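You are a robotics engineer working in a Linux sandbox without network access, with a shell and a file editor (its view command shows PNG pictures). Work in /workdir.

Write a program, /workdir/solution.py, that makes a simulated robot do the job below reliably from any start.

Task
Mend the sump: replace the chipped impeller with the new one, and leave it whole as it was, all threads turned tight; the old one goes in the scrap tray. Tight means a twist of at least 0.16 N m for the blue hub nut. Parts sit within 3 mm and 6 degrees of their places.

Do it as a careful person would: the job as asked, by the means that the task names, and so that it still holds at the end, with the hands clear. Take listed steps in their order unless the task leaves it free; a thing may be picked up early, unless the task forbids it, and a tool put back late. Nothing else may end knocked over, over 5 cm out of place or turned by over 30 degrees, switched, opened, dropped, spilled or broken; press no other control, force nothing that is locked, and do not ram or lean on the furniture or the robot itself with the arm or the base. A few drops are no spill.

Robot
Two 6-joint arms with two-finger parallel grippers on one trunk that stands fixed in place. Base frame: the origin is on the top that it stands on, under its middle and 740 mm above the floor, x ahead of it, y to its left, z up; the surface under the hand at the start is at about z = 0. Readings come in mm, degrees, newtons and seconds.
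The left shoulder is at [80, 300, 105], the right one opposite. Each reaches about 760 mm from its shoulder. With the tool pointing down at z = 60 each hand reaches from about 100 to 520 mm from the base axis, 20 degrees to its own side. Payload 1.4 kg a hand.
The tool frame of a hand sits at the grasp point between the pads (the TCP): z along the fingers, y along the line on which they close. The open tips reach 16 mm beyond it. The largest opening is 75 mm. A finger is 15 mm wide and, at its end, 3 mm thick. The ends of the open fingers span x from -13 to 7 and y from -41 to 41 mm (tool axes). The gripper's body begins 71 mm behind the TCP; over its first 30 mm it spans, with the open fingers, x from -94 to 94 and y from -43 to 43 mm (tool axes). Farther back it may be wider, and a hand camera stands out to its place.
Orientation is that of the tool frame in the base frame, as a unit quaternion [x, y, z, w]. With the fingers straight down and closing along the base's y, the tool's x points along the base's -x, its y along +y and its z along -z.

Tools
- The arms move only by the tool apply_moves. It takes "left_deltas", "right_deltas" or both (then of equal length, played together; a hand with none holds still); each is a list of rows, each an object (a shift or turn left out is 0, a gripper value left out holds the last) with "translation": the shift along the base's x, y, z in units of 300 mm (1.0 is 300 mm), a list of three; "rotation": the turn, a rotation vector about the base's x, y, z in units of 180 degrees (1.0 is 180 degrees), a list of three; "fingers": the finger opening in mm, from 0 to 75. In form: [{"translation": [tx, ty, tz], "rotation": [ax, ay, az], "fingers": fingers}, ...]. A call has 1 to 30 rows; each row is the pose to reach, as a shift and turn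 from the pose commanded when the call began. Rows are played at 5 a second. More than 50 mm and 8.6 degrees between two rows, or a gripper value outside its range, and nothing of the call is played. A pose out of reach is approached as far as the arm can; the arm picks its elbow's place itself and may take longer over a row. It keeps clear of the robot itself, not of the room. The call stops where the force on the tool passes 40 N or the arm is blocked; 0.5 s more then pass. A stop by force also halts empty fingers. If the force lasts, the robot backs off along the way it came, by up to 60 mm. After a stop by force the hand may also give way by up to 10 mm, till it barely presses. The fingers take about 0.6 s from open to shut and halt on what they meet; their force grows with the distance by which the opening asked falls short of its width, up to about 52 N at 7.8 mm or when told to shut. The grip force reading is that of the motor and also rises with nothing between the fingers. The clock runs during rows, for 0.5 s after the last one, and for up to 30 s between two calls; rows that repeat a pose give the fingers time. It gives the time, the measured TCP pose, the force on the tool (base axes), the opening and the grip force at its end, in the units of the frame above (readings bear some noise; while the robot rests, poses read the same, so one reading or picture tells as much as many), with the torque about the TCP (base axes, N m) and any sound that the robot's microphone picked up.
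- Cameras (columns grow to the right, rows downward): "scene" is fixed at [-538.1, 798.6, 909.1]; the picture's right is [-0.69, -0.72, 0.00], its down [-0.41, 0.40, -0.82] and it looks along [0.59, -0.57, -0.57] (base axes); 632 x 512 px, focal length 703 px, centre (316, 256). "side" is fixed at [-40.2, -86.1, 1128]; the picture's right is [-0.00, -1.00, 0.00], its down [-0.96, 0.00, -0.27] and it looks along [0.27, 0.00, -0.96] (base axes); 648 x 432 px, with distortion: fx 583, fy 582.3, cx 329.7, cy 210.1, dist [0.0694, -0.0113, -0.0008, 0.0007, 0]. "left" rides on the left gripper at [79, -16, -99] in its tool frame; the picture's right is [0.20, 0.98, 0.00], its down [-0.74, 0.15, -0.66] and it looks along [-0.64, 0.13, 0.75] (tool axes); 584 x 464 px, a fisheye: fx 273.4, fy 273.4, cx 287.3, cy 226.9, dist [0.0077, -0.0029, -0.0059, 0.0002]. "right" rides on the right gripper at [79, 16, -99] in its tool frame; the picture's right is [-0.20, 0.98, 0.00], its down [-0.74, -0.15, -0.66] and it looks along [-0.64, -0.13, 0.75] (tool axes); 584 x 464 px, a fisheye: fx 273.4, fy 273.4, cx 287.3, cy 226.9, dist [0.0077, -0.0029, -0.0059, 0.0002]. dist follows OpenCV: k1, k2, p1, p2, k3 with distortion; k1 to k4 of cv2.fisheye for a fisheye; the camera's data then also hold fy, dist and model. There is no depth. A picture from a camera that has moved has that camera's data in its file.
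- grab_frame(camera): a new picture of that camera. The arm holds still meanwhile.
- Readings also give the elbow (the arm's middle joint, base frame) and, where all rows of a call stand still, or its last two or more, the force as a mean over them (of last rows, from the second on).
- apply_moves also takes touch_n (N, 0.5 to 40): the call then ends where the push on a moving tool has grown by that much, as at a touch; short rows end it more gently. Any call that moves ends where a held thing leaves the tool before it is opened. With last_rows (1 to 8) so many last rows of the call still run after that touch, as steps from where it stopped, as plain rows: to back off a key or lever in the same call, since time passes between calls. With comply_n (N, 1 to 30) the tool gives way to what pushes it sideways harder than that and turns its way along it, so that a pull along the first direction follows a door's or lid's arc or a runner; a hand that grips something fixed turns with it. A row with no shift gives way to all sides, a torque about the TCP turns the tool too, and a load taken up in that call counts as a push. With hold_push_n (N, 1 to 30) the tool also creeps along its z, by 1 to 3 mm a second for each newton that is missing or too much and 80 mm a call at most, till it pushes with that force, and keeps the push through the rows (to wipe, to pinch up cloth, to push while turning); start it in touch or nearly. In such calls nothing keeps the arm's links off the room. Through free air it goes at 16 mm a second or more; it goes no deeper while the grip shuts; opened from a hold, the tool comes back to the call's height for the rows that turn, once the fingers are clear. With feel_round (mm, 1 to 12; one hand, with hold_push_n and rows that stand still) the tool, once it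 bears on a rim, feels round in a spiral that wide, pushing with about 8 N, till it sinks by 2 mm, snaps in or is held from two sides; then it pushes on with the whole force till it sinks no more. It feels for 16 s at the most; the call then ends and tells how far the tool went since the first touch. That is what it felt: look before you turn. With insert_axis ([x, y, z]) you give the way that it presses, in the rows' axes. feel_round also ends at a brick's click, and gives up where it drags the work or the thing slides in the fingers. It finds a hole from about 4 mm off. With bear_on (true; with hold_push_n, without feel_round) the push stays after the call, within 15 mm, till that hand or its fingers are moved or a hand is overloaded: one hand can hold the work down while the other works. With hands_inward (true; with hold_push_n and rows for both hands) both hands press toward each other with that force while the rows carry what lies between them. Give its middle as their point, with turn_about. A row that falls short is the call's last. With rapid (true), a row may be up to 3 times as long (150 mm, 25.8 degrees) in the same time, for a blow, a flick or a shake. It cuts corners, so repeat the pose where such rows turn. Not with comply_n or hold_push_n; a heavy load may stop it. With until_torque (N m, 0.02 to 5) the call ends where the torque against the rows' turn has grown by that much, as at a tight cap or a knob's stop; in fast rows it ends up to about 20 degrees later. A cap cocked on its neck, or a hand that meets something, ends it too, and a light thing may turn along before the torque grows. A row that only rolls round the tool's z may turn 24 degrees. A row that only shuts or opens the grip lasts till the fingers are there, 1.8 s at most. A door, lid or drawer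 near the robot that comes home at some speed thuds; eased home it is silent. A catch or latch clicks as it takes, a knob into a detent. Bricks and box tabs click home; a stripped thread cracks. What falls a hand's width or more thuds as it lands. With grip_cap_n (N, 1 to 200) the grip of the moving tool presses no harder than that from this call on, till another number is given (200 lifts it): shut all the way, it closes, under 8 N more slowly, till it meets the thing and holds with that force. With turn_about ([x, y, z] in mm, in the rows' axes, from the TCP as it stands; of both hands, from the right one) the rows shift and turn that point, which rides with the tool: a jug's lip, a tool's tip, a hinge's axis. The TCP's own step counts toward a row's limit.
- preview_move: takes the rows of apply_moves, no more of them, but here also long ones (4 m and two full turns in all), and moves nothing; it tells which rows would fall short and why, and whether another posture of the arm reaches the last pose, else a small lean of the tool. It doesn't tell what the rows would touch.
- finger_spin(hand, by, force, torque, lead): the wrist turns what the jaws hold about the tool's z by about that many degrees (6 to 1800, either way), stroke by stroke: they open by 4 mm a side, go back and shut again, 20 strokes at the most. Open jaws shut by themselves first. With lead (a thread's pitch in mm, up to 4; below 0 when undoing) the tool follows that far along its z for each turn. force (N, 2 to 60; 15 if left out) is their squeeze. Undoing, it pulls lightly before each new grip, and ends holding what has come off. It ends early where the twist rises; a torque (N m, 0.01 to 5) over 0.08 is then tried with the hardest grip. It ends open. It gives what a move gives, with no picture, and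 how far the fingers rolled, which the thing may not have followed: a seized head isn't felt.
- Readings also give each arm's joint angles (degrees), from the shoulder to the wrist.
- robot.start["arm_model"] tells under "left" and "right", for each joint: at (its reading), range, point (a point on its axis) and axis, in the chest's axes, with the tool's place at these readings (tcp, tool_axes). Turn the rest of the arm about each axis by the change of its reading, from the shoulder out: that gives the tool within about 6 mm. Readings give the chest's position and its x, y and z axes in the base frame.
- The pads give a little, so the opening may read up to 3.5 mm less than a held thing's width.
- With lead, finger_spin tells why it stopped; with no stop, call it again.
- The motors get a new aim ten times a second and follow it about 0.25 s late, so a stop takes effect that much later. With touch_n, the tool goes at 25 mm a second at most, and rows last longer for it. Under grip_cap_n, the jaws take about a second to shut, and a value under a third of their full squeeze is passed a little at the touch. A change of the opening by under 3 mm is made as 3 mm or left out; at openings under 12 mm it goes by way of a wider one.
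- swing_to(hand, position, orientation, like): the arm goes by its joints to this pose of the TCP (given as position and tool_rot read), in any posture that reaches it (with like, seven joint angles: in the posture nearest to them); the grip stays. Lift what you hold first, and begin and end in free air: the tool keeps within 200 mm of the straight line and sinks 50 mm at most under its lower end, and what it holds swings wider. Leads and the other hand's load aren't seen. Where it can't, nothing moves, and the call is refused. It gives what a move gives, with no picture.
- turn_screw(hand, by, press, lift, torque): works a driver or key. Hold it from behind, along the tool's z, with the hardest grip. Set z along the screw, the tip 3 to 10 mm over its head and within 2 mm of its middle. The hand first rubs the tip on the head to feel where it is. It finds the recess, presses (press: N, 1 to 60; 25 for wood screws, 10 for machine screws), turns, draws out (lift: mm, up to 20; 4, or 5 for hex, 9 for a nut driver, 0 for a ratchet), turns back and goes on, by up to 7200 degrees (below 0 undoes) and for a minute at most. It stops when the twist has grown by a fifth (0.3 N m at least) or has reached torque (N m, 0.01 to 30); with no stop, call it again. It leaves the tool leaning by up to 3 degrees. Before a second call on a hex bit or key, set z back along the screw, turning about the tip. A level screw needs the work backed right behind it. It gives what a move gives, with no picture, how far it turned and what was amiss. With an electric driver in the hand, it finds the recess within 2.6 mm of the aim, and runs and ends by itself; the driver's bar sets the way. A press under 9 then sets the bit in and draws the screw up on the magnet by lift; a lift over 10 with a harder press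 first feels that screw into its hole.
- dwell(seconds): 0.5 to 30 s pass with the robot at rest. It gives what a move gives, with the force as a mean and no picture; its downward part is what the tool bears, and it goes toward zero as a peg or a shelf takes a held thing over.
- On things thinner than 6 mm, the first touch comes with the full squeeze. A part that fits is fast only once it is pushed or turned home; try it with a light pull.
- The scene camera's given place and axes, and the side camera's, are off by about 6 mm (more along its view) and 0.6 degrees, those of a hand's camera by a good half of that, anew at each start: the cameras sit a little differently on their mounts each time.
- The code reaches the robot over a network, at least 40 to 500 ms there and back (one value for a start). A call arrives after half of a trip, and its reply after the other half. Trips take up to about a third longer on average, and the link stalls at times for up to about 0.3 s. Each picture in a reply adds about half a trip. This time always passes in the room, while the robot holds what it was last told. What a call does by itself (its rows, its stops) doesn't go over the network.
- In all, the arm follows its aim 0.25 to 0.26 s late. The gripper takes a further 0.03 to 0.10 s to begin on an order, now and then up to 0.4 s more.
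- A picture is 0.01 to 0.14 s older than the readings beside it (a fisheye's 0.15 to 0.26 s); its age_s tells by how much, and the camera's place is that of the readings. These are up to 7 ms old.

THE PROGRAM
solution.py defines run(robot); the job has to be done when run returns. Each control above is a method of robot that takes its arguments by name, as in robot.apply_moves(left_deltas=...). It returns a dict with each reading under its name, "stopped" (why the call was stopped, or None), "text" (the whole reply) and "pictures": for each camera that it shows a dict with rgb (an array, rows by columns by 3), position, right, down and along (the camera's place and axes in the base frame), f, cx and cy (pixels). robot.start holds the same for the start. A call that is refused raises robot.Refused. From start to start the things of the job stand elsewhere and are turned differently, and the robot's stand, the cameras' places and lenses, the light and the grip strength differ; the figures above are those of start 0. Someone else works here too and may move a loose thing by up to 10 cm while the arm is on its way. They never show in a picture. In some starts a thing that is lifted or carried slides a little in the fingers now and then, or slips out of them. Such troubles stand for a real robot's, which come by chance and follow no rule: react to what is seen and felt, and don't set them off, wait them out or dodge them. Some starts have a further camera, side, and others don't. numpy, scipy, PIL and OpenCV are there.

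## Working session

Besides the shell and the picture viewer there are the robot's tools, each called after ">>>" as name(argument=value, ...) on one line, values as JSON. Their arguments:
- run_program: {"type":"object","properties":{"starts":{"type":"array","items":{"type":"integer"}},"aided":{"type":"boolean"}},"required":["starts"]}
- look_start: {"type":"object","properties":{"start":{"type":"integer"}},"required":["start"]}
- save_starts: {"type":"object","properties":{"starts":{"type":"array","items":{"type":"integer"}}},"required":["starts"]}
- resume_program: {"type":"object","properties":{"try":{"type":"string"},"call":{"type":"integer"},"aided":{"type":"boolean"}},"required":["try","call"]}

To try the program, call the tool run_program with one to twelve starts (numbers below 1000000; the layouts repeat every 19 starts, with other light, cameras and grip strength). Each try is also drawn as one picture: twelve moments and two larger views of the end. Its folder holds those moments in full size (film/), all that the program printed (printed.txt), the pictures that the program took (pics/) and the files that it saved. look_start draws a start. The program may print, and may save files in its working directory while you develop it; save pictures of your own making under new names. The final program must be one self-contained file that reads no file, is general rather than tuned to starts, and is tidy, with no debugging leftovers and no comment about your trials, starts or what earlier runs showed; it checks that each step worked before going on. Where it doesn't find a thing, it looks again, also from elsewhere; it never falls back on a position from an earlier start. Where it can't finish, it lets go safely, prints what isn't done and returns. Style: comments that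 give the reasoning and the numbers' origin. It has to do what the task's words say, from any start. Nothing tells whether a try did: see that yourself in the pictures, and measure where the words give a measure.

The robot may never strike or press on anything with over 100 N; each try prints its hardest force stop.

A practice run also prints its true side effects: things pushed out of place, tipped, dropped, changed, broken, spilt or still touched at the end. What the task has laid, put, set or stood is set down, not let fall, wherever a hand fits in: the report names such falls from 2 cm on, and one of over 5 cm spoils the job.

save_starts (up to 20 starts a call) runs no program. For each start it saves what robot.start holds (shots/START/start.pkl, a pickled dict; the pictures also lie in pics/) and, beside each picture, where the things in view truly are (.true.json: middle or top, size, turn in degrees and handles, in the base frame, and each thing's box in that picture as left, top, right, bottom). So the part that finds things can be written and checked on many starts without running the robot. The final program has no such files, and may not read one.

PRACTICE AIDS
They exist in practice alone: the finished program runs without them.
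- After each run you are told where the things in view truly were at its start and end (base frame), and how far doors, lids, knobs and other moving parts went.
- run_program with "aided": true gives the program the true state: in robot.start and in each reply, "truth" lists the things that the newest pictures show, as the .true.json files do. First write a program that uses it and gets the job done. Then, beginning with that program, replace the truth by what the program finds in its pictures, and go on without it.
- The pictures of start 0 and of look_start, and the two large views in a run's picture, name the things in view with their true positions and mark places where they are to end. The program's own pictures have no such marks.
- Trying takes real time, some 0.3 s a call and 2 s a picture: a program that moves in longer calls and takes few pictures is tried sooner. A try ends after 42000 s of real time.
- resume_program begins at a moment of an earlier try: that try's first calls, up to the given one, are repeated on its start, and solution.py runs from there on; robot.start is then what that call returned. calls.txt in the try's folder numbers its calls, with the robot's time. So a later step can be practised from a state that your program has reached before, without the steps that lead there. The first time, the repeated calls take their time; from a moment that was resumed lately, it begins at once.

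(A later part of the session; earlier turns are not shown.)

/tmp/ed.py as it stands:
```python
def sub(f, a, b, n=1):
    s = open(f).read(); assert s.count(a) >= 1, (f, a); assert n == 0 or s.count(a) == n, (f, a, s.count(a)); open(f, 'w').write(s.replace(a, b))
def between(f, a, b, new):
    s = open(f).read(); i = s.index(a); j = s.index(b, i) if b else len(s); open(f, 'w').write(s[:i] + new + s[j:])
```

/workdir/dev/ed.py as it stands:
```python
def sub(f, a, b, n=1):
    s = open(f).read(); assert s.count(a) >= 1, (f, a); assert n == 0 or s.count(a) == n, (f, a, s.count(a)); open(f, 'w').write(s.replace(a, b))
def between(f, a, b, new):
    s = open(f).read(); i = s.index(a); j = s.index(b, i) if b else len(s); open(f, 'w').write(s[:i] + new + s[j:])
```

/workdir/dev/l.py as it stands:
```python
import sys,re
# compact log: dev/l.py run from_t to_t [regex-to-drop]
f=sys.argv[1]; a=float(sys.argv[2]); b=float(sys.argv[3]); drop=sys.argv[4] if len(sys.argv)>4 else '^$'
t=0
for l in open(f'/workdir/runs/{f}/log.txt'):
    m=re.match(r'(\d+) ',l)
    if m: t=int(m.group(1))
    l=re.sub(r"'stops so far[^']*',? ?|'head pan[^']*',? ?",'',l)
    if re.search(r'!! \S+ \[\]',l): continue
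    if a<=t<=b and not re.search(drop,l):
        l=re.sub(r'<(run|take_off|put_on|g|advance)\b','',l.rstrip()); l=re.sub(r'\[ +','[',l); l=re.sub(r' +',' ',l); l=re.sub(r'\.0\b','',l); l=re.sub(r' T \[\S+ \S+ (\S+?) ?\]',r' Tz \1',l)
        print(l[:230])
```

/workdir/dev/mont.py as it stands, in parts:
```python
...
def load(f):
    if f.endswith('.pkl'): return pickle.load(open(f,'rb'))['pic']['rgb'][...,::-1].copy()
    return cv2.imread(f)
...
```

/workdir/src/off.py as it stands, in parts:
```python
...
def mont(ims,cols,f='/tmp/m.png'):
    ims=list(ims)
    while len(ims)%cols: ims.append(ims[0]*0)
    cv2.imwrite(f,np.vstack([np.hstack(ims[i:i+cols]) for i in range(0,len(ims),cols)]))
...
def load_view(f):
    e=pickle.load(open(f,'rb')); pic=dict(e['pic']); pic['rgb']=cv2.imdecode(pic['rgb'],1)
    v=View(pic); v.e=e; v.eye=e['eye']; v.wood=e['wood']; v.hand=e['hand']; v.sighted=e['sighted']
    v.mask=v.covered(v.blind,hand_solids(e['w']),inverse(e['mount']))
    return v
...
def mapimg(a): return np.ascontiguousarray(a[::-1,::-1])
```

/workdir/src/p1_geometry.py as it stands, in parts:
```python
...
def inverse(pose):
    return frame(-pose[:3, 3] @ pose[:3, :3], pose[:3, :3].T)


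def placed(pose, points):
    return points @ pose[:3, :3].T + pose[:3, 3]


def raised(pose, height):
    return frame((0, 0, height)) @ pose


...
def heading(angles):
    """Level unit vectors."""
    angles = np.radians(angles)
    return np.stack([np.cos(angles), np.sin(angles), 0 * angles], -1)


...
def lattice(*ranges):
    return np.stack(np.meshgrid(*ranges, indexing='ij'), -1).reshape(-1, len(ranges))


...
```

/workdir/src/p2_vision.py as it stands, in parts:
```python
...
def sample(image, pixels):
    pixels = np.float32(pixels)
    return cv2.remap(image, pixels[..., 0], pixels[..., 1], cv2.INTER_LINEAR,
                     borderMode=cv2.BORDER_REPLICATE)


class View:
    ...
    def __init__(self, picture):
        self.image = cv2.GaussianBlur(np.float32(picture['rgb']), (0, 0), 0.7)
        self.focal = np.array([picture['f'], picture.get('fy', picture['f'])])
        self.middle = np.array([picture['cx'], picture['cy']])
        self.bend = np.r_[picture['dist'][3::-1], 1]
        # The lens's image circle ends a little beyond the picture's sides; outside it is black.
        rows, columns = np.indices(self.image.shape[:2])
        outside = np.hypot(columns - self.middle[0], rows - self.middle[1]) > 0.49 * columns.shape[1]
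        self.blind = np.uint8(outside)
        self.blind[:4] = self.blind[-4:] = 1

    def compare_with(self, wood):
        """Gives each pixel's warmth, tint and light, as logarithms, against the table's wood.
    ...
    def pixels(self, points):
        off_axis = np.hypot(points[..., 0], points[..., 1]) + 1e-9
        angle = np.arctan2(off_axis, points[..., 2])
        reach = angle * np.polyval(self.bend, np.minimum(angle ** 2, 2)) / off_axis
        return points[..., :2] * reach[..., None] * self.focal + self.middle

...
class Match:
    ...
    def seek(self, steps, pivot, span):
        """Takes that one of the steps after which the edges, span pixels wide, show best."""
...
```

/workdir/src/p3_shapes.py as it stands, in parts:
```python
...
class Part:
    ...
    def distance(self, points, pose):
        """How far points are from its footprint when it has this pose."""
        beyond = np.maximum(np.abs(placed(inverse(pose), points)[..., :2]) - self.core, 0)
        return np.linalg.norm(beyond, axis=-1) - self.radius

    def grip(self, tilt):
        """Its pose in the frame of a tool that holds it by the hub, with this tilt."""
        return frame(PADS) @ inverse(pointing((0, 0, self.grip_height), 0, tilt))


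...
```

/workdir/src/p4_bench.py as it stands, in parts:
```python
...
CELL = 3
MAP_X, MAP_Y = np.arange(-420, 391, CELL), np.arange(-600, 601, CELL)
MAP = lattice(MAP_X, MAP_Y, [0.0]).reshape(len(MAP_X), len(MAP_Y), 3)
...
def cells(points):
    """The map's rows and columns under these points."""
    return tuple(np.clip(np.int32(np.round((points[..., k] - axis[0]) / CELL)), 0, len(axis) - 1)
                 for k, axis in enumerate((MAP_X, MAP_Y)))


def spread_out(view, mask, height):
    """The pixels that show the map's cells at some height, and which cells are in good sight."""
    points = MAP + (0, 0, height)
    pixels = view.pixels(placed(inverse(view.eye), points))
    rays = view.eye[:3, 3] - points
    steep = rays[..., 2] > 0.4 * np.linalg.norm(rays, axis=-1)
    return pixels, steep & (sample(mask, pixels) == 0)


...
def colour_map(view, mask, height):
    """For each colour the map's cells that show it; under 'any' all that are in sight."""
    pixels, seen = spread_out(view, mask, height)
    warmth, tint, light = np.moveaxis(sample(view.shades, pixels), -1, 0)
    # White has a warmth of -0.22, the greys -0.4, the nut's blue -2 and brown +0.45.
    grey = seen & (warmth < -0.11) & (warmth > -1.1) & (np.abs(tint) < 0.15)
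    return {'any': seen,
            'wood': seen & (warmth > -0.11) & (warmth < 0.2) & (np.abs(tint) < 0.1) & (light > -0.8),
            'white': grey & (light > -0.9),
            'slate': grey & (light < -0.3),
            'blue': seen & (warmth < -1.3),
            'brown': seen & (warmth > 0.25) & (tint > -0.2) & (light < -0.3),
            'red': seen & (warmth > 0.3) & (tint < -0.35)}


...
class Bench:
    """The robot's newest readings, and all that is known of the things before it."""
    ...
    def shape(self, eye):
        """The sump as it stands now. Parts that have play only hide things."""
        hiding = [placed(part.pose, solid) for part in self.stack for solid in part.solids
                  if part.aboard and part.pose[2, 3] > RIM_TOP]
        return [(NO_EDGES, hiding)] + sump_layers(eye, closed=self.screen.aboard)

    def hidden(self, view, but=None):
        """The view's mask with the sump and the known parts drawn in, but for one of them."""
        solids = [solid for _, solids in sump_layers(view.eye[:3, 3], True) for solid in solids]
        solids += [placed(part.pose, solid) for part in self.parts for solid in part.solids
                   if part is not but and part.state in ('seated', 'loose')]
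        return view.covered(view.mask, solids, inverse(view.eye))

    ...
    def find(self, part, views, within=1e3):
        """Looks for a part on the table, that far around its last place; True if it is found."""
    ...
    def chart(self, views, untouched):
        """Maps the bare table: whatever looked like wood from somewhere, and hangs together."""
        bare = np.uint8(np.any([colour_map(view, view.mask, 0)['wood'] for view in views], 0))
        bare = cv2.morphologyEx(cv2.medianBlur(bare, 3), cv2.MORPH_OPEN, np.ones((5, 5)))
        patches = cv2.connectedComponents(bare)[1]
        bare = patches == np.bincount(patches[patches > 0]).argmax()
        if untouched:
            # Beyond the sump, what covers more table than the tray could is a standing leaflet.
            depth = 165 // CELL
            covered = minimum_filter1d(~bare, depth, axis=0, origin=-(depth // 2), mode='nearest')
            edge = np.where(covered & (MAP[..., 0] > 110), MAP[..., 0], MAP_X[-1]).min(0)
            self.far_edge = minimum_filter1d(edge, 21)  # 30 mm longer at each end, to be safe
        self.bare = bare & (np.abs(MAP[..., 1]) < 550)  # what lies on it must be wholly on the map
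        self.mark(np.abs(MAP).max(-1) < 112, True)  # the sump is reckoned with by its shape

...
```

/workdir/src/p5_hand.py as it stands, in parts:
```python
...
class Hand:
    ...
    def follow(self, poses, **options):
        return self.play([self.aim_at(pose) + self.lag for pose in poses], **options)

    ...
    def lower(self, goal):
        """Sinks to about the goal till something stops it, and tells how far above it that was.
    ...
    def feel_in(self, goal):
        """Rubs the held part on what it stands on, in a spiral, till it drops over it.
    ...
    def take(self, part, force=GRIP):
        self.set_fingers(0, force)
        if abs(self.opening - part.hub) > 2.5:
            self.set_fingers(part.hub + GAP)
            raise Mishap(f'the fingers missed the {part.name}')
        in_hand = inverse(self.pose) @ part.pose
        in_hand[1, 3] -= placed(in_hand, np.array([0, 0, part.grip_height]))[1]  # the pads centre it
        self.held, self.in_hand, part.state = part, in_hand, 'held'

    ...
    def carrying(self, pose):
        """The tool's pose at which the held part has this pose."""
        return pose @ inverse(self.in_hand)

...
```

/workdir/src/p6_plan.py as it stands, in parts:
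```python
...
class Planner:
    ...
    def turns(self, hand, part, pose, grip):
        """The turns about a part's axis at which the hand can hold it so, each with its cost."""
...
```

```bash
cd /workdir; python3 dev/l.py 032_start103 470 520 | cut -c1-200; sed -n 425,475p runs/032_start104/log.txt | sed 's/ T \[[^]]*\]//; s/  */ /g' | cut -c1-190
```

```text
470 l travel<reach_for [-1.5 2.8 166.7] yaw -45 tilt 11.3 F [2. -0.7 2.1] Tz -0.03 w 51.1
 LOOK 22 l True shape:0.94/194 d[-1.5 -0.1 1.8 -0.1 0.1 0. ] S [338.7 10.3 0.8]
 INSPECT filter screen [-0.1 0.1 0. 0.1 0.1 -0. ] screen_shape:1.00/88 d[-0.1 0.1 2. 0.1 0.1 -0. ]
474 l slide<reach_for [-1. 1.2 122.2] yaw -45 tilt 9.2 F [1.5 -2.1 1.6] Tz -0.03 w 51.1
474 l settle<reach_for [-1. 1.2 117.8] yaw -45 tilt 8.9 F [0.3 -0.2 0.4] Tz 0. w 51.1
475 l settle<reach_for [-1.3 0.5 115.9] yaw -45 tilt 9 F [0.2 -0.5 1.1] Tz -0.02 w 51.1
476 l slide<reach_for [-1.4 1.6 91.4] yaw -45 tilt 8.4 F [2.2 -2.5 3.8] Tz 0.04 w 51.1
477 l settle<reach_for [-2. 1.6 91.4] yaw -45 tilt 8.3 F [-1. 1.4 -1.2] Tz -0.01 w 51.1
478 l settle<reach_for [-0.8 0.2 94.7] yaw -45 tilt 9.4 F [5.9 -7. 1.5] Tz -0.03 w 51.1
479 l settle<reach_for [-1. 1.2 95.1] yaw -45 tilt 9.2 F [-1.7 1.2 -1.8] Tz -0.04 w 51.1
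481 l set_fingers<take<pick_up [0.1 1.1 97.3] yaw -45 tilt 9.4 F [1.3 -0.4 1. ] Tz 0.03 w 36.3
483 l slide<lift<pick_up [-0.3 2.1 157.3] yaw -45 tilt 9.1 F [-5.7 5.9 -5.1] Tz 0. w 36.3 part [0.1 1.7 132. ] sl 0.3
 LOOK 23 l True screen_shape:0.84/76 d[-0.2 0.3 0.4 -0.2 -0.1 0. ] shape:0.88/65 d[1. 0.9 0.1 0. 0.2 0.1] S [339.2 9.4 0.9] inhand [3.3 0.3 25.5]
489 l travel<set_down<park [28.3 208.5 76.7] yaw -15 tilt 9.1 F [1.7 -1.6 0.2] Tz -0.02 w 36.3 part [29.2 208.5 51. ] sl 0.2
 LOOK 24 l True screen_shape:0.84/76 d[-0.2 0.2 -0.1 0.6 0.3 -0. ] shape:0.95/107 d[1. 1.2 0.1 0.1 -0. 0.1] S [337.5 9.6 -0.2] inhand [3. 0.5 25.4]
492 l slide<set_down<park [28.5 208.5 47.7] yaw -15 tilt 9.7 F [4. -2.8 4.8] Tz 0.04 w 36.3 part [29.9 208.7 22.2] sl 0.2
492 l settle<set_down<park [29.5 208.2 42.5] yaw -15 tilt 10.2 F [0.3 -1.6 4.4] Tz 0.03 w 36.3 part [31.1 208.4 17. ] sl 0.6
493 l settle<set_down<park [29.5 208.7 39.5] yaw -15 tilt 10.3 F [-0.3 -0.3 5.3] Tz -0.04 w 36.3 part [31.2 209. 14. ] sl 0.6
494 l settle<set_down<park [29.6 208.8 39.4] yaw -15 tilt 10.2 F [-2.3 -1.3 5.5] Tz 0.02 w 36.3 part [31.2 209.1 13.9] sl 0.5
495 l settle<set_down<park [29.6 209. 39.4] yaw -15 tilt 10.2 F [-6.1 -0.4 5.1] Tz -0.09 w 36.3 part [31.3 209.3 13.9] sl 0.5
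496 l settle<set_down<park [30.1 209. 39.4] yaw -15 tilt 10.3 F [0. -1.3 8.6] Tz -0.02 w 36.3 part [31.8 209.3 13.9] sl 0.6
497 l settle<set_down<park [29.6 208.8 39.4] yaw -15 tilt 10.2 F [-1. -2.3 7. ] Tz 0.01 w 36.3 part [31.2 209.1 13.9] sl 0.5
498 l settle<set_down<park [29.6 208.8 39.4] yaw -15 tilt 10.2 F [-3.5 -1.7 6. ] Tz 0.03 w 36.3 part [31.2 209.1 13.9] sl 0.5
499 l settle<set_down<park [29.6 208.9 39.4] yaw -15 tilt 10.2 F [-0.6 -2.9 7.1] Tz -0.01 w 36.3 part [31.2 209.1 13.9] sl 0.5
500 l slide<lower<set_down [29.7 208.2 39. ] yaw -15 tilt 10.3 F [1.1 -1.1 13.3] Tz -0.02 w 36.3 part [31.4 208.4 13.5] sl 0.6
STEP 500 !!!! Mishap something is in the way of the filter screen
STEP 500 c202 empty left
501 l slide<lift<empty [27.6 208.8 48.8] yaw -15 tilt 9.2 F [-0.2 -0.9 -2.2] Tz 0.01 w 36.3 part [28.8 209.1 23.3] sl 0.5
502 l settle<lift<empty [30.3 208.3 54.9] yaw -15 tilt 10.1 F [-1.2 0.1 -1.7] Tz -0.02 w 36.3 part [31.9 208.5 29.4] sl 0.4
 LOOK 25 l True screen_shape:0.86/80 d[0.2 -0. 0.7 -0.7 1.7 0. ] shape:0.94/119 d[-0. 0.2 0.9 0. -0.1 -0.1] S [338. 9.6 0.3] inhand [6.8 0.5 24.3]
508 l travel<set_down<park [220.6 121.5 75. ] yaw -15 tilt 20.2 F [-4.5 2.4 -2.6] Tz -0.03 w 36.3 part [222.6 121.3 49.8] sl 0.4
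 LOOK 26 l False screen_shape:0.90/84 d[-0.4 -0.2 -0. -0.3 0.2 0. ] shape:0.00/0 d[0. 0. 0. 0. 0. 0.] S [338. 9.5 0.4] inhand [6.4 0.3 24.3]
511 l slide<set_down<park [219.6 121.6 35.4] yaw -15 tilt 19.7 F [6.6 -2.2 0.6] Tz 0.01 w 36.3 part [221.7 121.1 10.3] sl 1.2
512 l settle<set_down<park [220.8 120.7 35.9] yaw -15 tilt 20.4 F [11.8 -4.5 1. ] Tz -0.07 w 36.3 part [223.2 120.2 10.9] sl 0.5
513 l slide<lower<set_down [223.4 122.2 24.3] yaw -15 tilt 20.9 F [1.4 -0.7 2.4] Tz 0.02 w 36.3 part [226. 121.5 -0.7] sl 0
514 l relax<set_down<park [224.4 121.9 27.6] yaw -15 tilt 21.1 F [-5.8 2.1 -2. ] Tz 0.03 w 36.3 part [227.1 121.2 2.6] sl 0.2
515 l set_fingers<let_go<set_down [225. 122.4 27.7] yaw -15 tilt 21.2 F [-2.2 0.2 -1.4] Tz 0.03 w 51.3
517 l slide<set_down<park [228.4 120.9 95.5] yaw -15 tilt 24 F [10.5 -2.6 2.6] Tz 0.04 w 51.3
 LOOK 27 l False shape:0.00/0 d[0. 0. 0. 0. 0. 0.] S [338. 9.5 0.4]
 FIND filter screen True [227.3 120.8 0. ] yaw 30.1 screen_shape:0.99/89 d[0.2 -0.4 -2.6 -0.1 -0.2 0. ]
STEP 518 c214 scrap chipped impeller
800 r slide<fit<put_on [ 0.9 -2.1 142.2] yaw 90 tilt 8.9 F [2.4 4.7 1.2] w 41.1 part [ 0.7 -0.7 123.1] sl 0.1
 LOOK 44 r True spray_arm_shape:0.87/71 d[-0.5 -0.3 0.7 -0.1 -2.5 -0.9] shape:0.95/138 d[ 1. -1.1 0.9 0.2 0.3 0.1] S [319.8 14.1 1.6] inhand [ 1.5 0.3 19.7]
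804 r settle<fit<put_on [ -0.9 -1.1 142.7] yaw 90 tilt 9.0 F [ 1.3 1.4 -1.2] w 41.1 part [ -0.9 0.4 123. ] sl 0.3
805 r settle<fit<put_on [ 0.7 -1.7 142.8] yaw 90 tilt 9.1 F [1.2 2.1 0. ] w 41.1 part [ 0.8 -0.2 123.1] sl 0.2
806 r settle<fit<put_on [ 0.8 -1.6 142.3] yaw 90 tilt 9.3 F [5.5 6.8 2.2] w 41.1 part [ 0.9 0.1 122.7] sl 0.1
807 r settle<fit<put_on [ 0.7 -2.3 142.7] yaw 90 tilt 9.4 F [2.9 1.5 1.1] w 41.1 part [ 0.8 -0.6 123. ] sl 0.2
808 r settle<fit<put_on [ -0.1 -2.1 142.7] yaw 90 tilt 9.3 F [-0.2 -0.3 -1.2] w 41.1 part [ -0. -0.5 123. ] sl 0.1
809 r settle<fit<put_on [ -0.6 -1.4 143.1] yaw 90 tilt 9.4 F [1.3 1.6 0.3] w 41.1 part [ -0.4 0.2 123.4] sl 0.2
810 r settle<fit<put_on [ -0.6 -1.5 143.8] yaw 90 tilt 9.5 F [5.9 6.2 4.3] w 41.1 part [ -0.5 0.2 124.1] sl 0.3
811 r settle<fit<put_on [ -0.3 -2.4 142.3] yaw 90 tilt 9.2 F [1.9 2.7 1. ] w 41.1 part [ -0.2 -0.8 122.6] sl 0.0
812 r settle<fit<put_on [ -0.6 -2.2 142.2] yaw 90 tilt 9.2 F [-0.3 -0.7 -0.3] w 41.1 part [ -0.5 -0.6 122.5] sl 0.1
813 r settle<fit<put_on [ 0.2 -1.7 140.5] yaw 90 tilt 9.3 F [1.9 1.8 0.2] w 41.1 part [ 0.3 -0.1 120.8] sl 0.1
814 r settle<fit<put_on [ 0.1 -1.9 135.8] yaw 90 tilt 9.0 F [2.9 3.2 2. ] w 41.1 part [ 0.1 -0.3 116.1] sl 0.2
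STEP 814 c381 slip_on right
816 r slide<lower<slip_on [ -0.8 -1.9 124.9] yaw 90 tilt 9.0 F [4.3 5.9 2.3] w 41.1 part [ -0.8 -0.3 105.2] sl 0.5
817 r slide<lower<slip_on [ -1.1 -1.2 120.4] yaw 90 tilt 9.0 F [ 0.2 -0.6 0.1] w 41.1 part [ -1.1 0.4 100.7] sl 0.5
818 r slide<lower<slip_on [ -0.7 -0.7 116. ] yaw 90 tilt 9.0 F [ 0.8 2.1 -0.3] w 41.1 part [-0.8 0.9 96.3] sl 0.5
819 r slide<lower<slip_on [ -0.9 -0.9 113.7] yaw 90 tilt 9.2 F [5.6 6.7 4.3] w 41.1 part [-0.9 0.8 94. ] sl 0.2
STEP -> True
820 r relax<fit<put_on [ -1.8 -0.9 115.3] yaw 90 tilt 9.2 F [-1.8 -2.8 -2.6] w 41.1 part [-1.8 0.8 95.6] sl 0.2
822 r set_fingers<let_go<fit [ -1.3 -1. 115.3] yaw 90 tilt 9.3 F [-1.2 -1.1 -0.9] w 55.1 
823 r slide<withdraw<put_on [ -1.2 -1.1 168. ] yaw 90 tilt 9.9 F [-6.1 -6.7 -5.7] w 55.1 
 LOOK 45 r True shape:0.94/153 d[ 0. -0.1 0.4 0.1 0.3 0.3] S [319.9 13.4 2.7] 
 INSPECT spray arm [-0.8 0.3 5.7 -2.4 3.3 0.5] spray_arm_shape:0.60/48 d[ 1. -0.5 -7.9 -2.4 3.3 -2.6]
STEP 824 !!!! Mishap the spray arm is not down in its seat
STEP 824 c389 put_on spray arm
831 r travel<make_way<plan [ -45.6 -370.7 181.2] yaw -14 tilt 0.1 F [-0.7 -1. -0.2] w 55.1 
833 l set_fingers<plan<reach_for [-65.8 345.9 184.9] yaw 15 tilt 5.7 F [0.9 0.2 0.5] w 55.4 
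834 r set_fingers<plan<reach_for [ -45.7 -370.8 181.2] yaw -14 tilt 0.1 F [ 2.2 -0.3 1.2] w 55.1 
 PLAN spray arm left from [ -1. 0. 100.] to [ 0. 0. 94.] yaws -90 -90 tilt 15 cpu 0.2 5
840 l travel<reach_for<fetch [ -0.8 6.9 166.6] yaw -89 tilt 15.5 F [-2.2 1. -1. ] w 55.4 
 LOOK 46 l True shape:0.99/177 d[-0.5 -0.9 0.4 0.1 -0. 0.1] S [337.3 10.4 0.8] 
 INSPECT spray arm [-1. -0.6 0.8 -1.3 0.7 -0.3] spray_arm_shape:0.75/66 d[-0.2 -0.9 -3.9 1. -2.6 -0.7]
844 l slide<reach_for<fetch [ -0.8 2.7 138.3] yaw -90 tilt 13.4 F [ 2.9 -3.1 2.8] w 55.4 
845 l settle<reach_for<fetch [ -0.6 1.5 137.4] yaw -90 tilt 13.5 F [0.6 0.2 0.4] w 55.4 
846 l settle<reach_for<fetch [ -1.4 1.3 135.7] yaw -90 tilt 13.2 F [ 1.3 -1. 1.6] w 55.4 
848 l slide<reach_for<fetch [ -0.8 1.8 112.7] yaw -90 tilt 13.0 F [ 2. -2.6 2.8] w 55.4 
849 l settle<reach_for<fetch [ -1.3 2.2 113.4] yaw -90 tilt 13.3 F [ 1. -1. -0.8] w 55.4 
850 l set_fingers<take<pick_up [ -1.3 2.7 113.1] yaw -90 tilt 13.2 F [-0.2 -0.6 -0.4] w 41.3 
852 l slide<lift<pick_up [ -1.9 3.3 152.5] yaw -90 tilt 13.4 F [-3.6 3.9 -4.6] w 41.1 part [ -2.1 -0.1 134.2] sl 1.6
 LOOK 47 l True spray_arm_shape:0.85/71 d[-1.9 -0.5 -0.3 0. -3.3 1. ] shape:0.99/156 d[ 0.1 -0.5 0.5 0.2 -0. 0.1] S [337. 9.7 0.2] inhand [ 1.7 -0.5 18.2]
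856 l travel<fit<put_on [ -0.6 3.9 155.5] yaw -90 tilt 12.6 F [ 0.8 -0.1 0. ] w 41.1 part [ -1.2 1.6 137.3] sl 0.2
 LOOK 48 l True spray_arm_shape:0.80/68 d[-1.5 0.1 0.3 -0.1 -2.8 1. ] shape:0.99/151 d[-0.2 0.2 0.1 0.2 -0.1 0.1] S [337.1 9.9 0.4] inhand [ 1.7 -0.4 18.5]
860 l settle<fit<put_on [ 0.1 2.1 154. ] yaw -90 tilt 12.7 F [-0.1 0.1 0.2] w 41.1 part [ -0.3 -0.3 135.7] sl 0.2
861 l settle<fit<put_on [ 0. 2.9 149.8] yaw -90 tilt 12.2 F [ 1.3 -0.5 0.2] w 41.1 part [ -0.4 0.6 131.4] sl 0.3
862 l settle<fit<put_on [ 0.7 2.8 150.4] yaw -90 tilt 12.3 F [ 2.2 -1.9 0.8] w 41.1 part [ 0.3 0.4 132. ] sl 0.2
863 l slide<fit<put_on [ 0.8 1.5 142.2] yaw -90 tilt 12.2 F [ 2.1 -1.3 1.7] w 41.1 part [ 0.4 -0.7 123.8] sl 0.4
 LOOK 49 l True spray_arm_shape:0.82/69 d[-1.5 0. 0.1 -0.1 -2.7 1.1] shape:0.99/152 d[-0.3 -0.2 0.5 0.2 0. 0. ] S [337. 9.7 0.3] inhand [ 1.6 -0.4 18.5]
866 l settle<fit<put_on [ 0.4 2.3 140.8] yaw -90 tilt 12.3 F [ 2.5 -0.9 1.6] w 41.1 part [ -0.1 -0. 122.3] sl 0.2
867 l settle<fit<put_on [ 0.6 2.1 139. ] yaw -90 tilt 12.3 F [ 2.4 -2.3 0. ] w 41.1 part [ 0.2 -0.3 120.6] sl 0.2
868 l settle<fit<put_on [ 0.8 2.6 137.1] yaw -90 tilt 12.7 F [ 5.4 -4.5 2.5] w 41.1 part [ 0.4 0.1 118.7] sl 0.2
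```

```bash
cd /workdir; cat > /tmp/a.py <<'EOF'
exec(open('/workdir/src/off.py').read())
run='032_start103'
fs=sorted(glob.glob(f'/workdir/runs/{run}/state_*.pkl'),key=lambda f:int(f.split('_')[-1][:-4]))
s=pickle.load(open(fs[1],'rb'))
ims=[]
for k in (1,2,21,24):
    v=load_view(f'/workdir/runs/{run}/look_{k:03d}.pkl')
    im=np.uint8(v.image)[...,::-1].copy()
    b=s['bench']['bare']>0
    edge=b&~(cv2.erode(np.uint8(b),np.ones((3,3)))>0)
    for p in v.pixels(placed(inverse(v.eye),MAP[edge])): cv2.circle(im,tuple(np.int32(p)),0,(0,0,255),-1)
    for p in v.pixels(placed(inverse(v.eye),heading(np.arange(0,360,3))*82+(30,210,0))): cv2.circle(im,tuple(np.int32(p)),0,(0,255,0),-1)
    ims.append(im)
mont(ims,2)
print(s['bench']['clutter'][cells(np.array([30,210,0]))])
EOF
python3 /tmp/a.py
```

```text
109.67908
```

View /tmp/m.png

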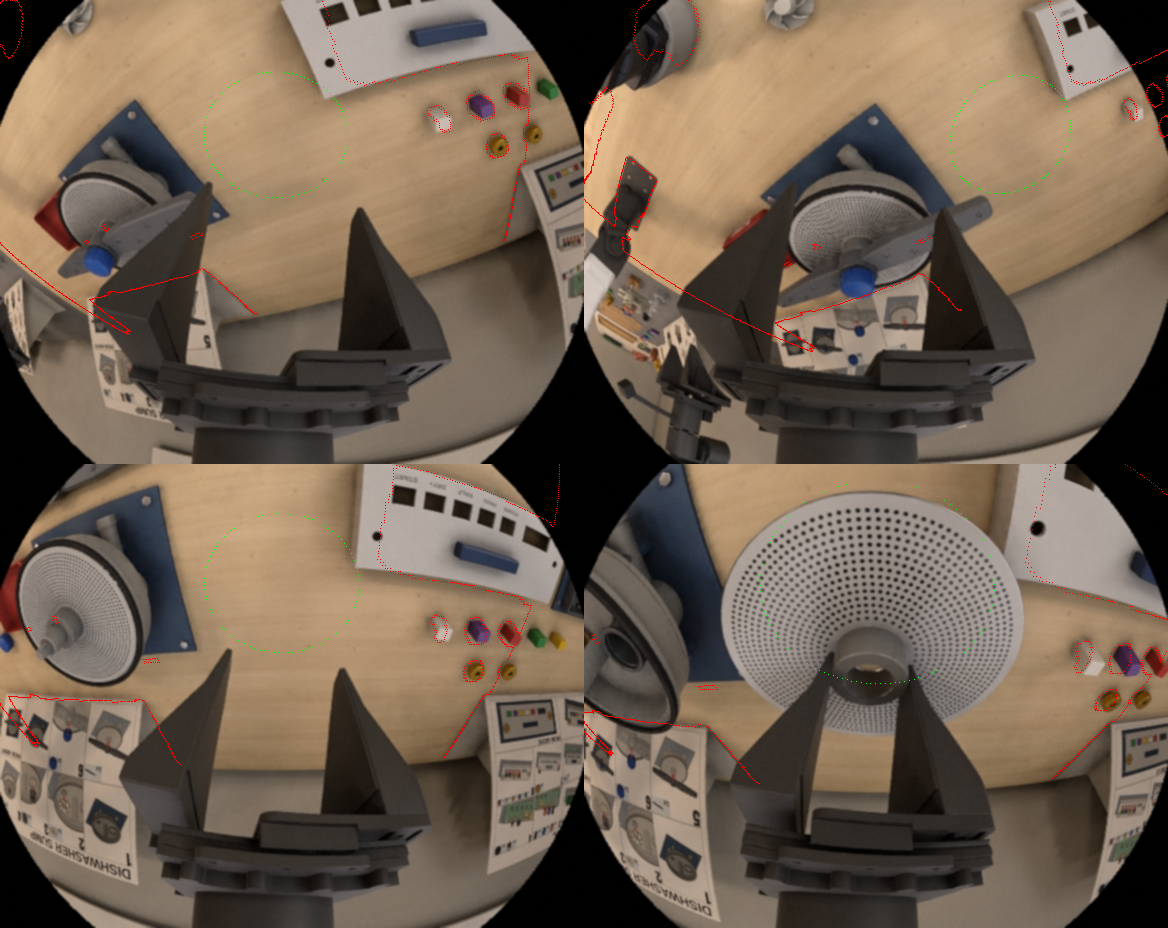

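```bash
cd /workdir/src; cat > /tmp/e.py <<'EOF'
exec(open('/workdir/dev/ed.py').read())
sub('p4_bench.py','''        """Maps the bare table: whatever looked like wood from somewhere, and hangs together."""
        bare = np.uint8(np.any([colour_map(view, view.mask, 0)['wood'] for view in views], 0))
''','''        """Maps the bare table: what looks like wood and hangs together.

        Seen aslant, a white wall in the shade passes for wood, so only the steeper views count.
        """
        maps = [colour_map(view, self.hidden(view), 0) for view in views]
        steep = np.array([steepness(view, MAP) * colours['any']
                          for view, colours in zip(views, maps)])
        wooden = np.array([colours['wood'] for colours in maps])
        bare = np.uint8((wooden & (steep > steep.max(0) - TOL)).any(0))
''')
sub('p4_bench.py','''def spread_out(view, mask, height):''','''def steepness(view, points):
    """The sine of the angle under which the camera looks down on points."""
    rays = view.eye[:3, 3] - points
    return rays[..., 2] / np.linalg.norm(rays, axis=-1)


def spread_out(view, mask, height):''')
sub('p4_bench.py','''    rays = view.eye[:3, 3] - points
    steep = rays[..., 2] > 0.4 * np.linalg.norm(rays, axis=-1)
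    return pixels, steep & (sample(mask, pixels) == 0)''','''    return pixels, (steepness(view, points) > 0.4) & (sample(mask, pixels) == 0)''')
EOF
python3 /tmp/e.py
cat > /workdir/dev/charts.py <<'EOF'
exec(open('/workdir/src/off.py').read())
TOL=float(sys.argv[1])
ims=[]
runs=[f'032_start{k}' for k in range(101,113)]+[f'030_start{k}' for k in (19,22,23,27,29,32,35,37,47,50,52,9)]
runs+=[r.split('/')[-1] for r in glob.glob('/workdir/runs/029_*')]
seen={}
for run in runs:
    n=int(run.split('start')[1])%19
    if n in seen and n!=10: continue
    seen[n]=run
    fs=sorted(glob.glob(f'/workdir/runs/{run}/state_*.pkl'),key=lambda f:int(f.split('_')[-1][:-4]))
    if not fs: continue
    s=pickle.load(open(fs[0],'rb'))
    views=[load_view(f'/workdir/runs/{run}/look_{k:03d}.pkl') for k in range(1,11)]
    for k,v in enumerate(views): v.compare_with(s['hands'][k//5]['wood'])
    views=[v for v in views if v.sighted or v.e['before']['n']>=3]
    class R: start=None
    b=Bench(R); b.chart(views,True)
    for p in (b.new,b.tray): assert b.find(p,views),(run,p.name)
    im=np.repeat(np.uint8(b.bare)[...,None]*200,3,2)
    im[(s['bench']['bare']>0)&~b.bare]=(160,80,0)
    fe=b.far_edge
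    r,c=cells(np.stack([fe,MAP_Y,0*fe],-1)); im[r,c]=(0,0,255); im[r-1,c]=(0,0,255)
    im=mapimg(im); cv2.putText(im,f'{n} {run}',(5,260),0,.5,(0,255,0),1); ims.append(im)
mont(ims,4,'/tmp/m.png')
EOF
python3 /workdir/dev/charts.py 0.1
```

```text
(no output)
```

View /tmp/m.png

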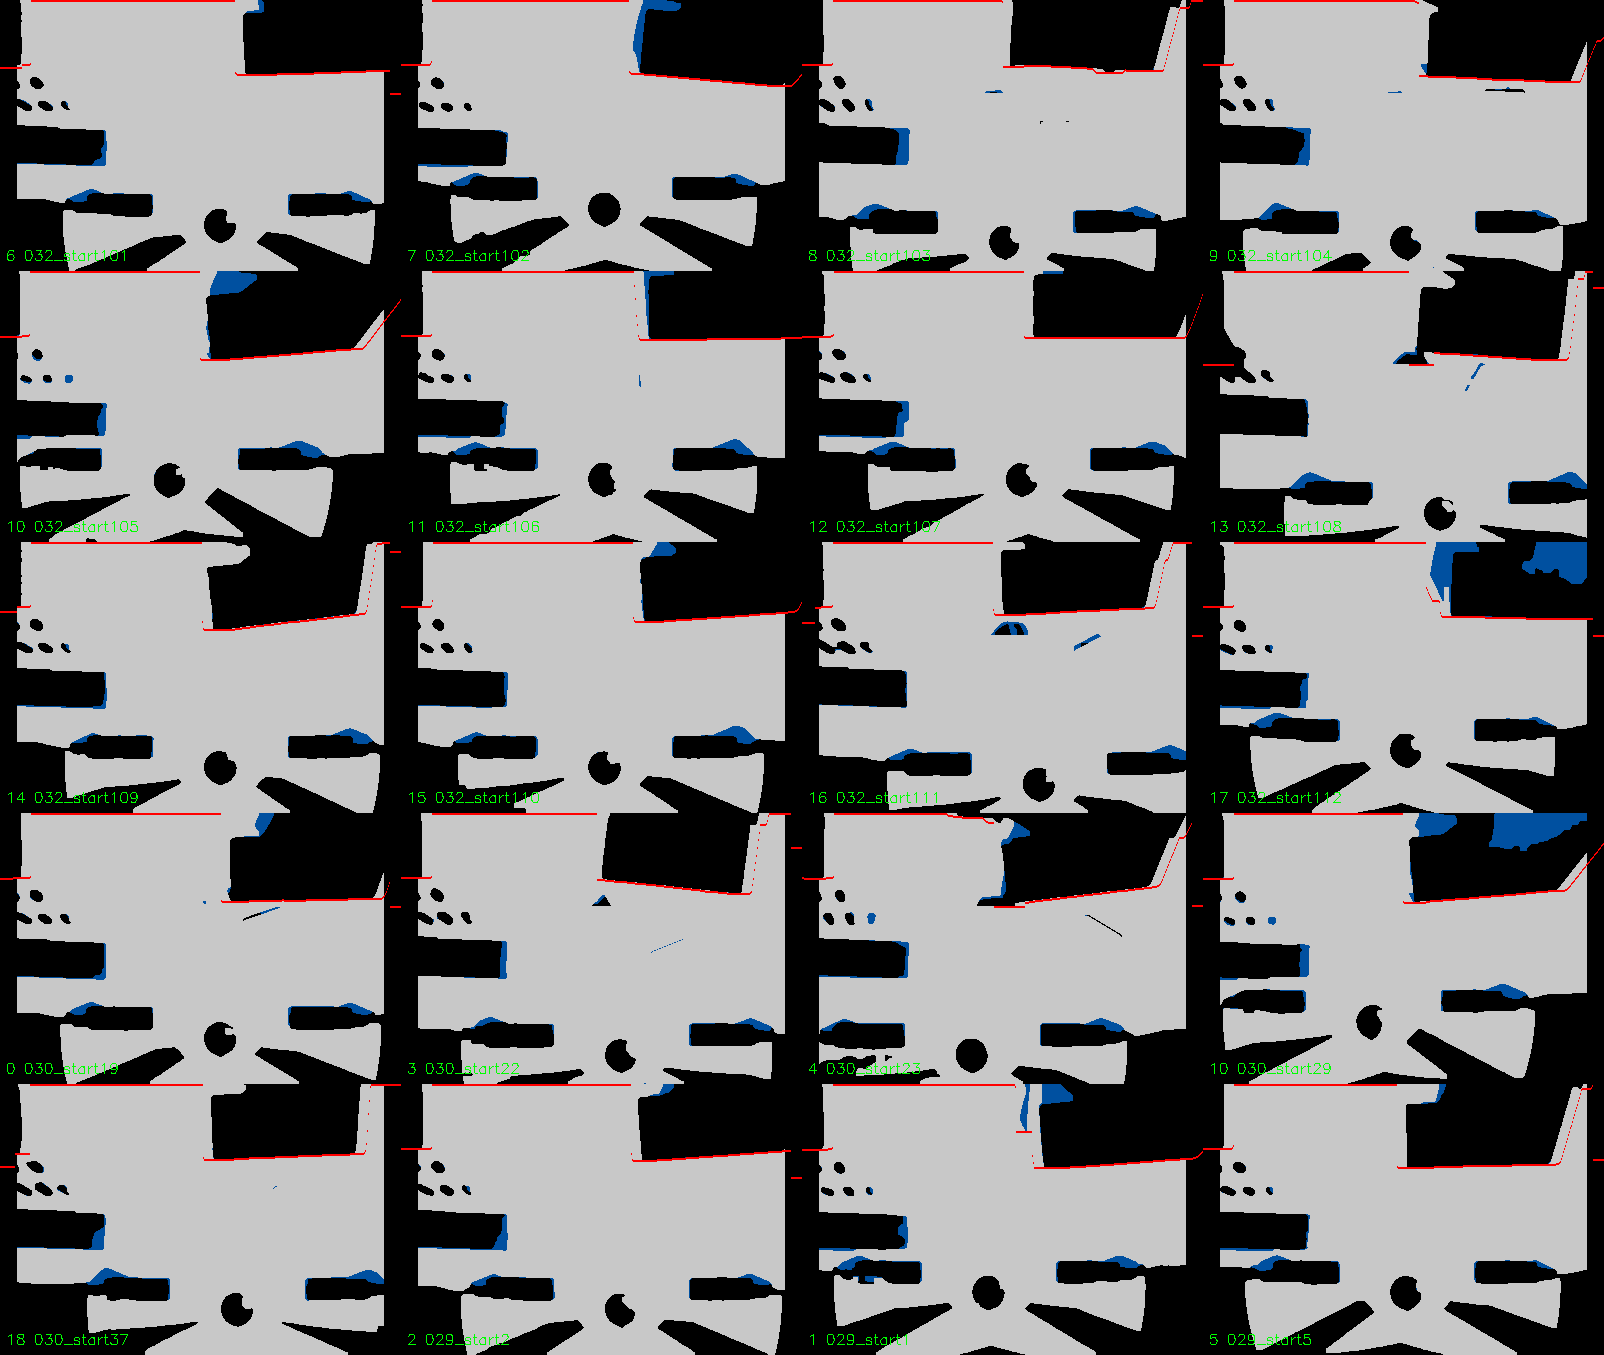

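```bash
cd /workdir/src; cat > /tmp/e.py <<'EOF'
exec(open('/workdir/dev/ed.py').read())
sub('p4_bench.py','steep.max(0) - TOL','steep.max(0) - 0.1')
sub('p2_vision.py','''        outside = np.hypot(columns - self.middle[0], rows - self.middle[1]) > 0.49 * columns.shape[1]
        self.blind = np.uint8(outside)''','''        off_middle = np.hypot(columns - self.middle[0], rows - self.middle[1])
        self.blind = np.uint8(off_middle > 0.49 * columns.shape[1])''')
EOF
python3 /tmp/e.py; awk 'length>100{print FILENAME": "FNR": "$0}' p[0-9]*.py
```

```text
p4_bench.py: 46:             'wood': seen & (warmth > -0.11) & (warmth < 0.2) & (np.abs(tint) < 0.1) & (light > -0.8),
p4_bench.py: 195:         colours, floor = colour_map(view, view.mask, 12), self.tray.distance(MAP, self.tray.pose) < -7
p4_bench.py: 196:         brown, red, seen = (colours[key][floor].sum() * CELL ** 2 for key in ('brown', 'red', 'any'))
p5_hand.py: 105:                 match.seek(lattice(ways, ways, [-10, 0, 10] if pace < 6 else [0]), rim, 1 + pace / 2)
p5_hand.py: 338:         in_hand[1, 3] -= placed(in_hand, np.array([0, 0, part.grip_height]))[1]  # the pads centre it
p6_plan.py: 82:         takes = functools.cache(lambda hand, tilt: self.turns(hand, part, part.pose, part.grip(tilt)))
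p7_job.py: 257:             hand.follow([raised(pose, pull) for pose, pull in zip(turn, np.linspace(0, 10, len(turn)))])
p7_job.py: 303:         if hand.lower(hand.carrying(raised(goal, -5))) > 3 and not hand.feel_in(hand.carrying(goal)):
```

```bash
cd /workdir/src; cat > /tmp/e.py <<'EOF'
exec(open('/workdir/dev/ed.py').read())
sub('p4_bench.py','''    grey = seen & (warmth < -0.11) & (warmth > -1.1) & (np.abs(tint) < 0.15)
''','''    grey = seen & (warmth < -0.11) & (warmth > -1.1) & (np.abs(tint) < 0.15)
    beige = seen & (warmth > -0.11) & (warmth < 0.2) & (np.abs(tint) < 0.1)
''')
sub('p4_bench.py',"""'wood': seen & (warmth > -0.11) & (warmth < 0.2) & (np.abs(tint) < 0.1) & (light > -0.8),""","""'wood': beige & (light > -0.8),""")
sub('p4_bench.py','''        colours, floor = colour_map(view, view.mask, 12), self.tray.distance(MAP, self.tray.pose) < -7
        brown, red, seen = (colours[key][floor].sum() * CELL ** 2 for key in ('brown', 'red', 'any'))
        return brown > np.pi * self.old.radius ** 2 / 3 and brown + red > 0.6 * seen''','''        colours = colour_map(view, view.mask, 12)
        floor = self.tray.distance(MAP, self.tray.pose) < -7
        brown, red, seen = (colours[key][floor].sum() for key in ('brown', 'red', 'any'))
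        return brown > np.pi * (self.old.radius / CELL) ** 2 / 3 and brown + red > 0.6 * seen''')
sub('p5_hand.py','''                match.seek(lattice(ways, ways, [-10, 0, 10] if pace < 6 else [0]), rim, 1 + pace / 2)
''','''                heights = [-10, 0, 10] if pace < 6 else [0]
                match.seek(lattice(ways, ways, heights), rim, 1 + pace / 2)
''')
sub('p5_hand.py','''        in_hand = inverse(self.pose) @ part.pose
        in_hand[1, 3] -= placed(in_hand, np.array([0, 0, part.grip_height]))[1]  # the pads centre it
''','''        # The pads have centred the hub between them.
        in_hand = inverse(self.pose) @ part.pose
        in_hand[1, 3] -= placed(in_hand, np.array([0, 0, part.grip_height]))[1]
''')
sub('p6_plan.py','''        takes = functools.cache(lambda hand, tilt: self.turns(hand, part, part.pose, part.grip(tilt)))
''','''        @functools.cache
        def takes(hand, tilt):
            return self.turns(hand, part, part.pose, part.grip(tilt))

''')
sub('p7_job.py','''            hand.follow([raised(pose, pull) for pose, pull in zip(turn, np.linspace(0, 10, len(turn)))])
''','''            pulls = np.linspace(0, 10, len(turn))
            hand.follow([raised(pose, pull) for pose, pull in zip(turn, pulls)])
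''')
sub('p7_job.py','''        if hand.lower(hand.carrying(raised(goal, -5))) > 3 and not hand.feel_in(hand.carrying(goal)):
            return False
''','''        stands = hand.lower(hand.carrying(raised(goal, -5))) > 3
        if stands and not hand.feel_in(hand.carrying(goal)):
            return False
''')
EOF
python3 /tmp/e.py; awk 'length>100{print FILENAME": "FNR": "$0}' p[0-9]*.py; ./mk.sh dev.py; tar czf ../dev/bak/src_033.tgz .
python3 -c "
for s in (200,219,203,213,217,198,210,207,199,204,209,214): print(s,s%19,end=' | ')"
```

```text
200 10 | 219 10 | 203 13 | 213 4 | 217 8 | 198 8 | 210 1 | 207 17 | 199 9 | 204 14 | 209 0 | 214 5 | 
```

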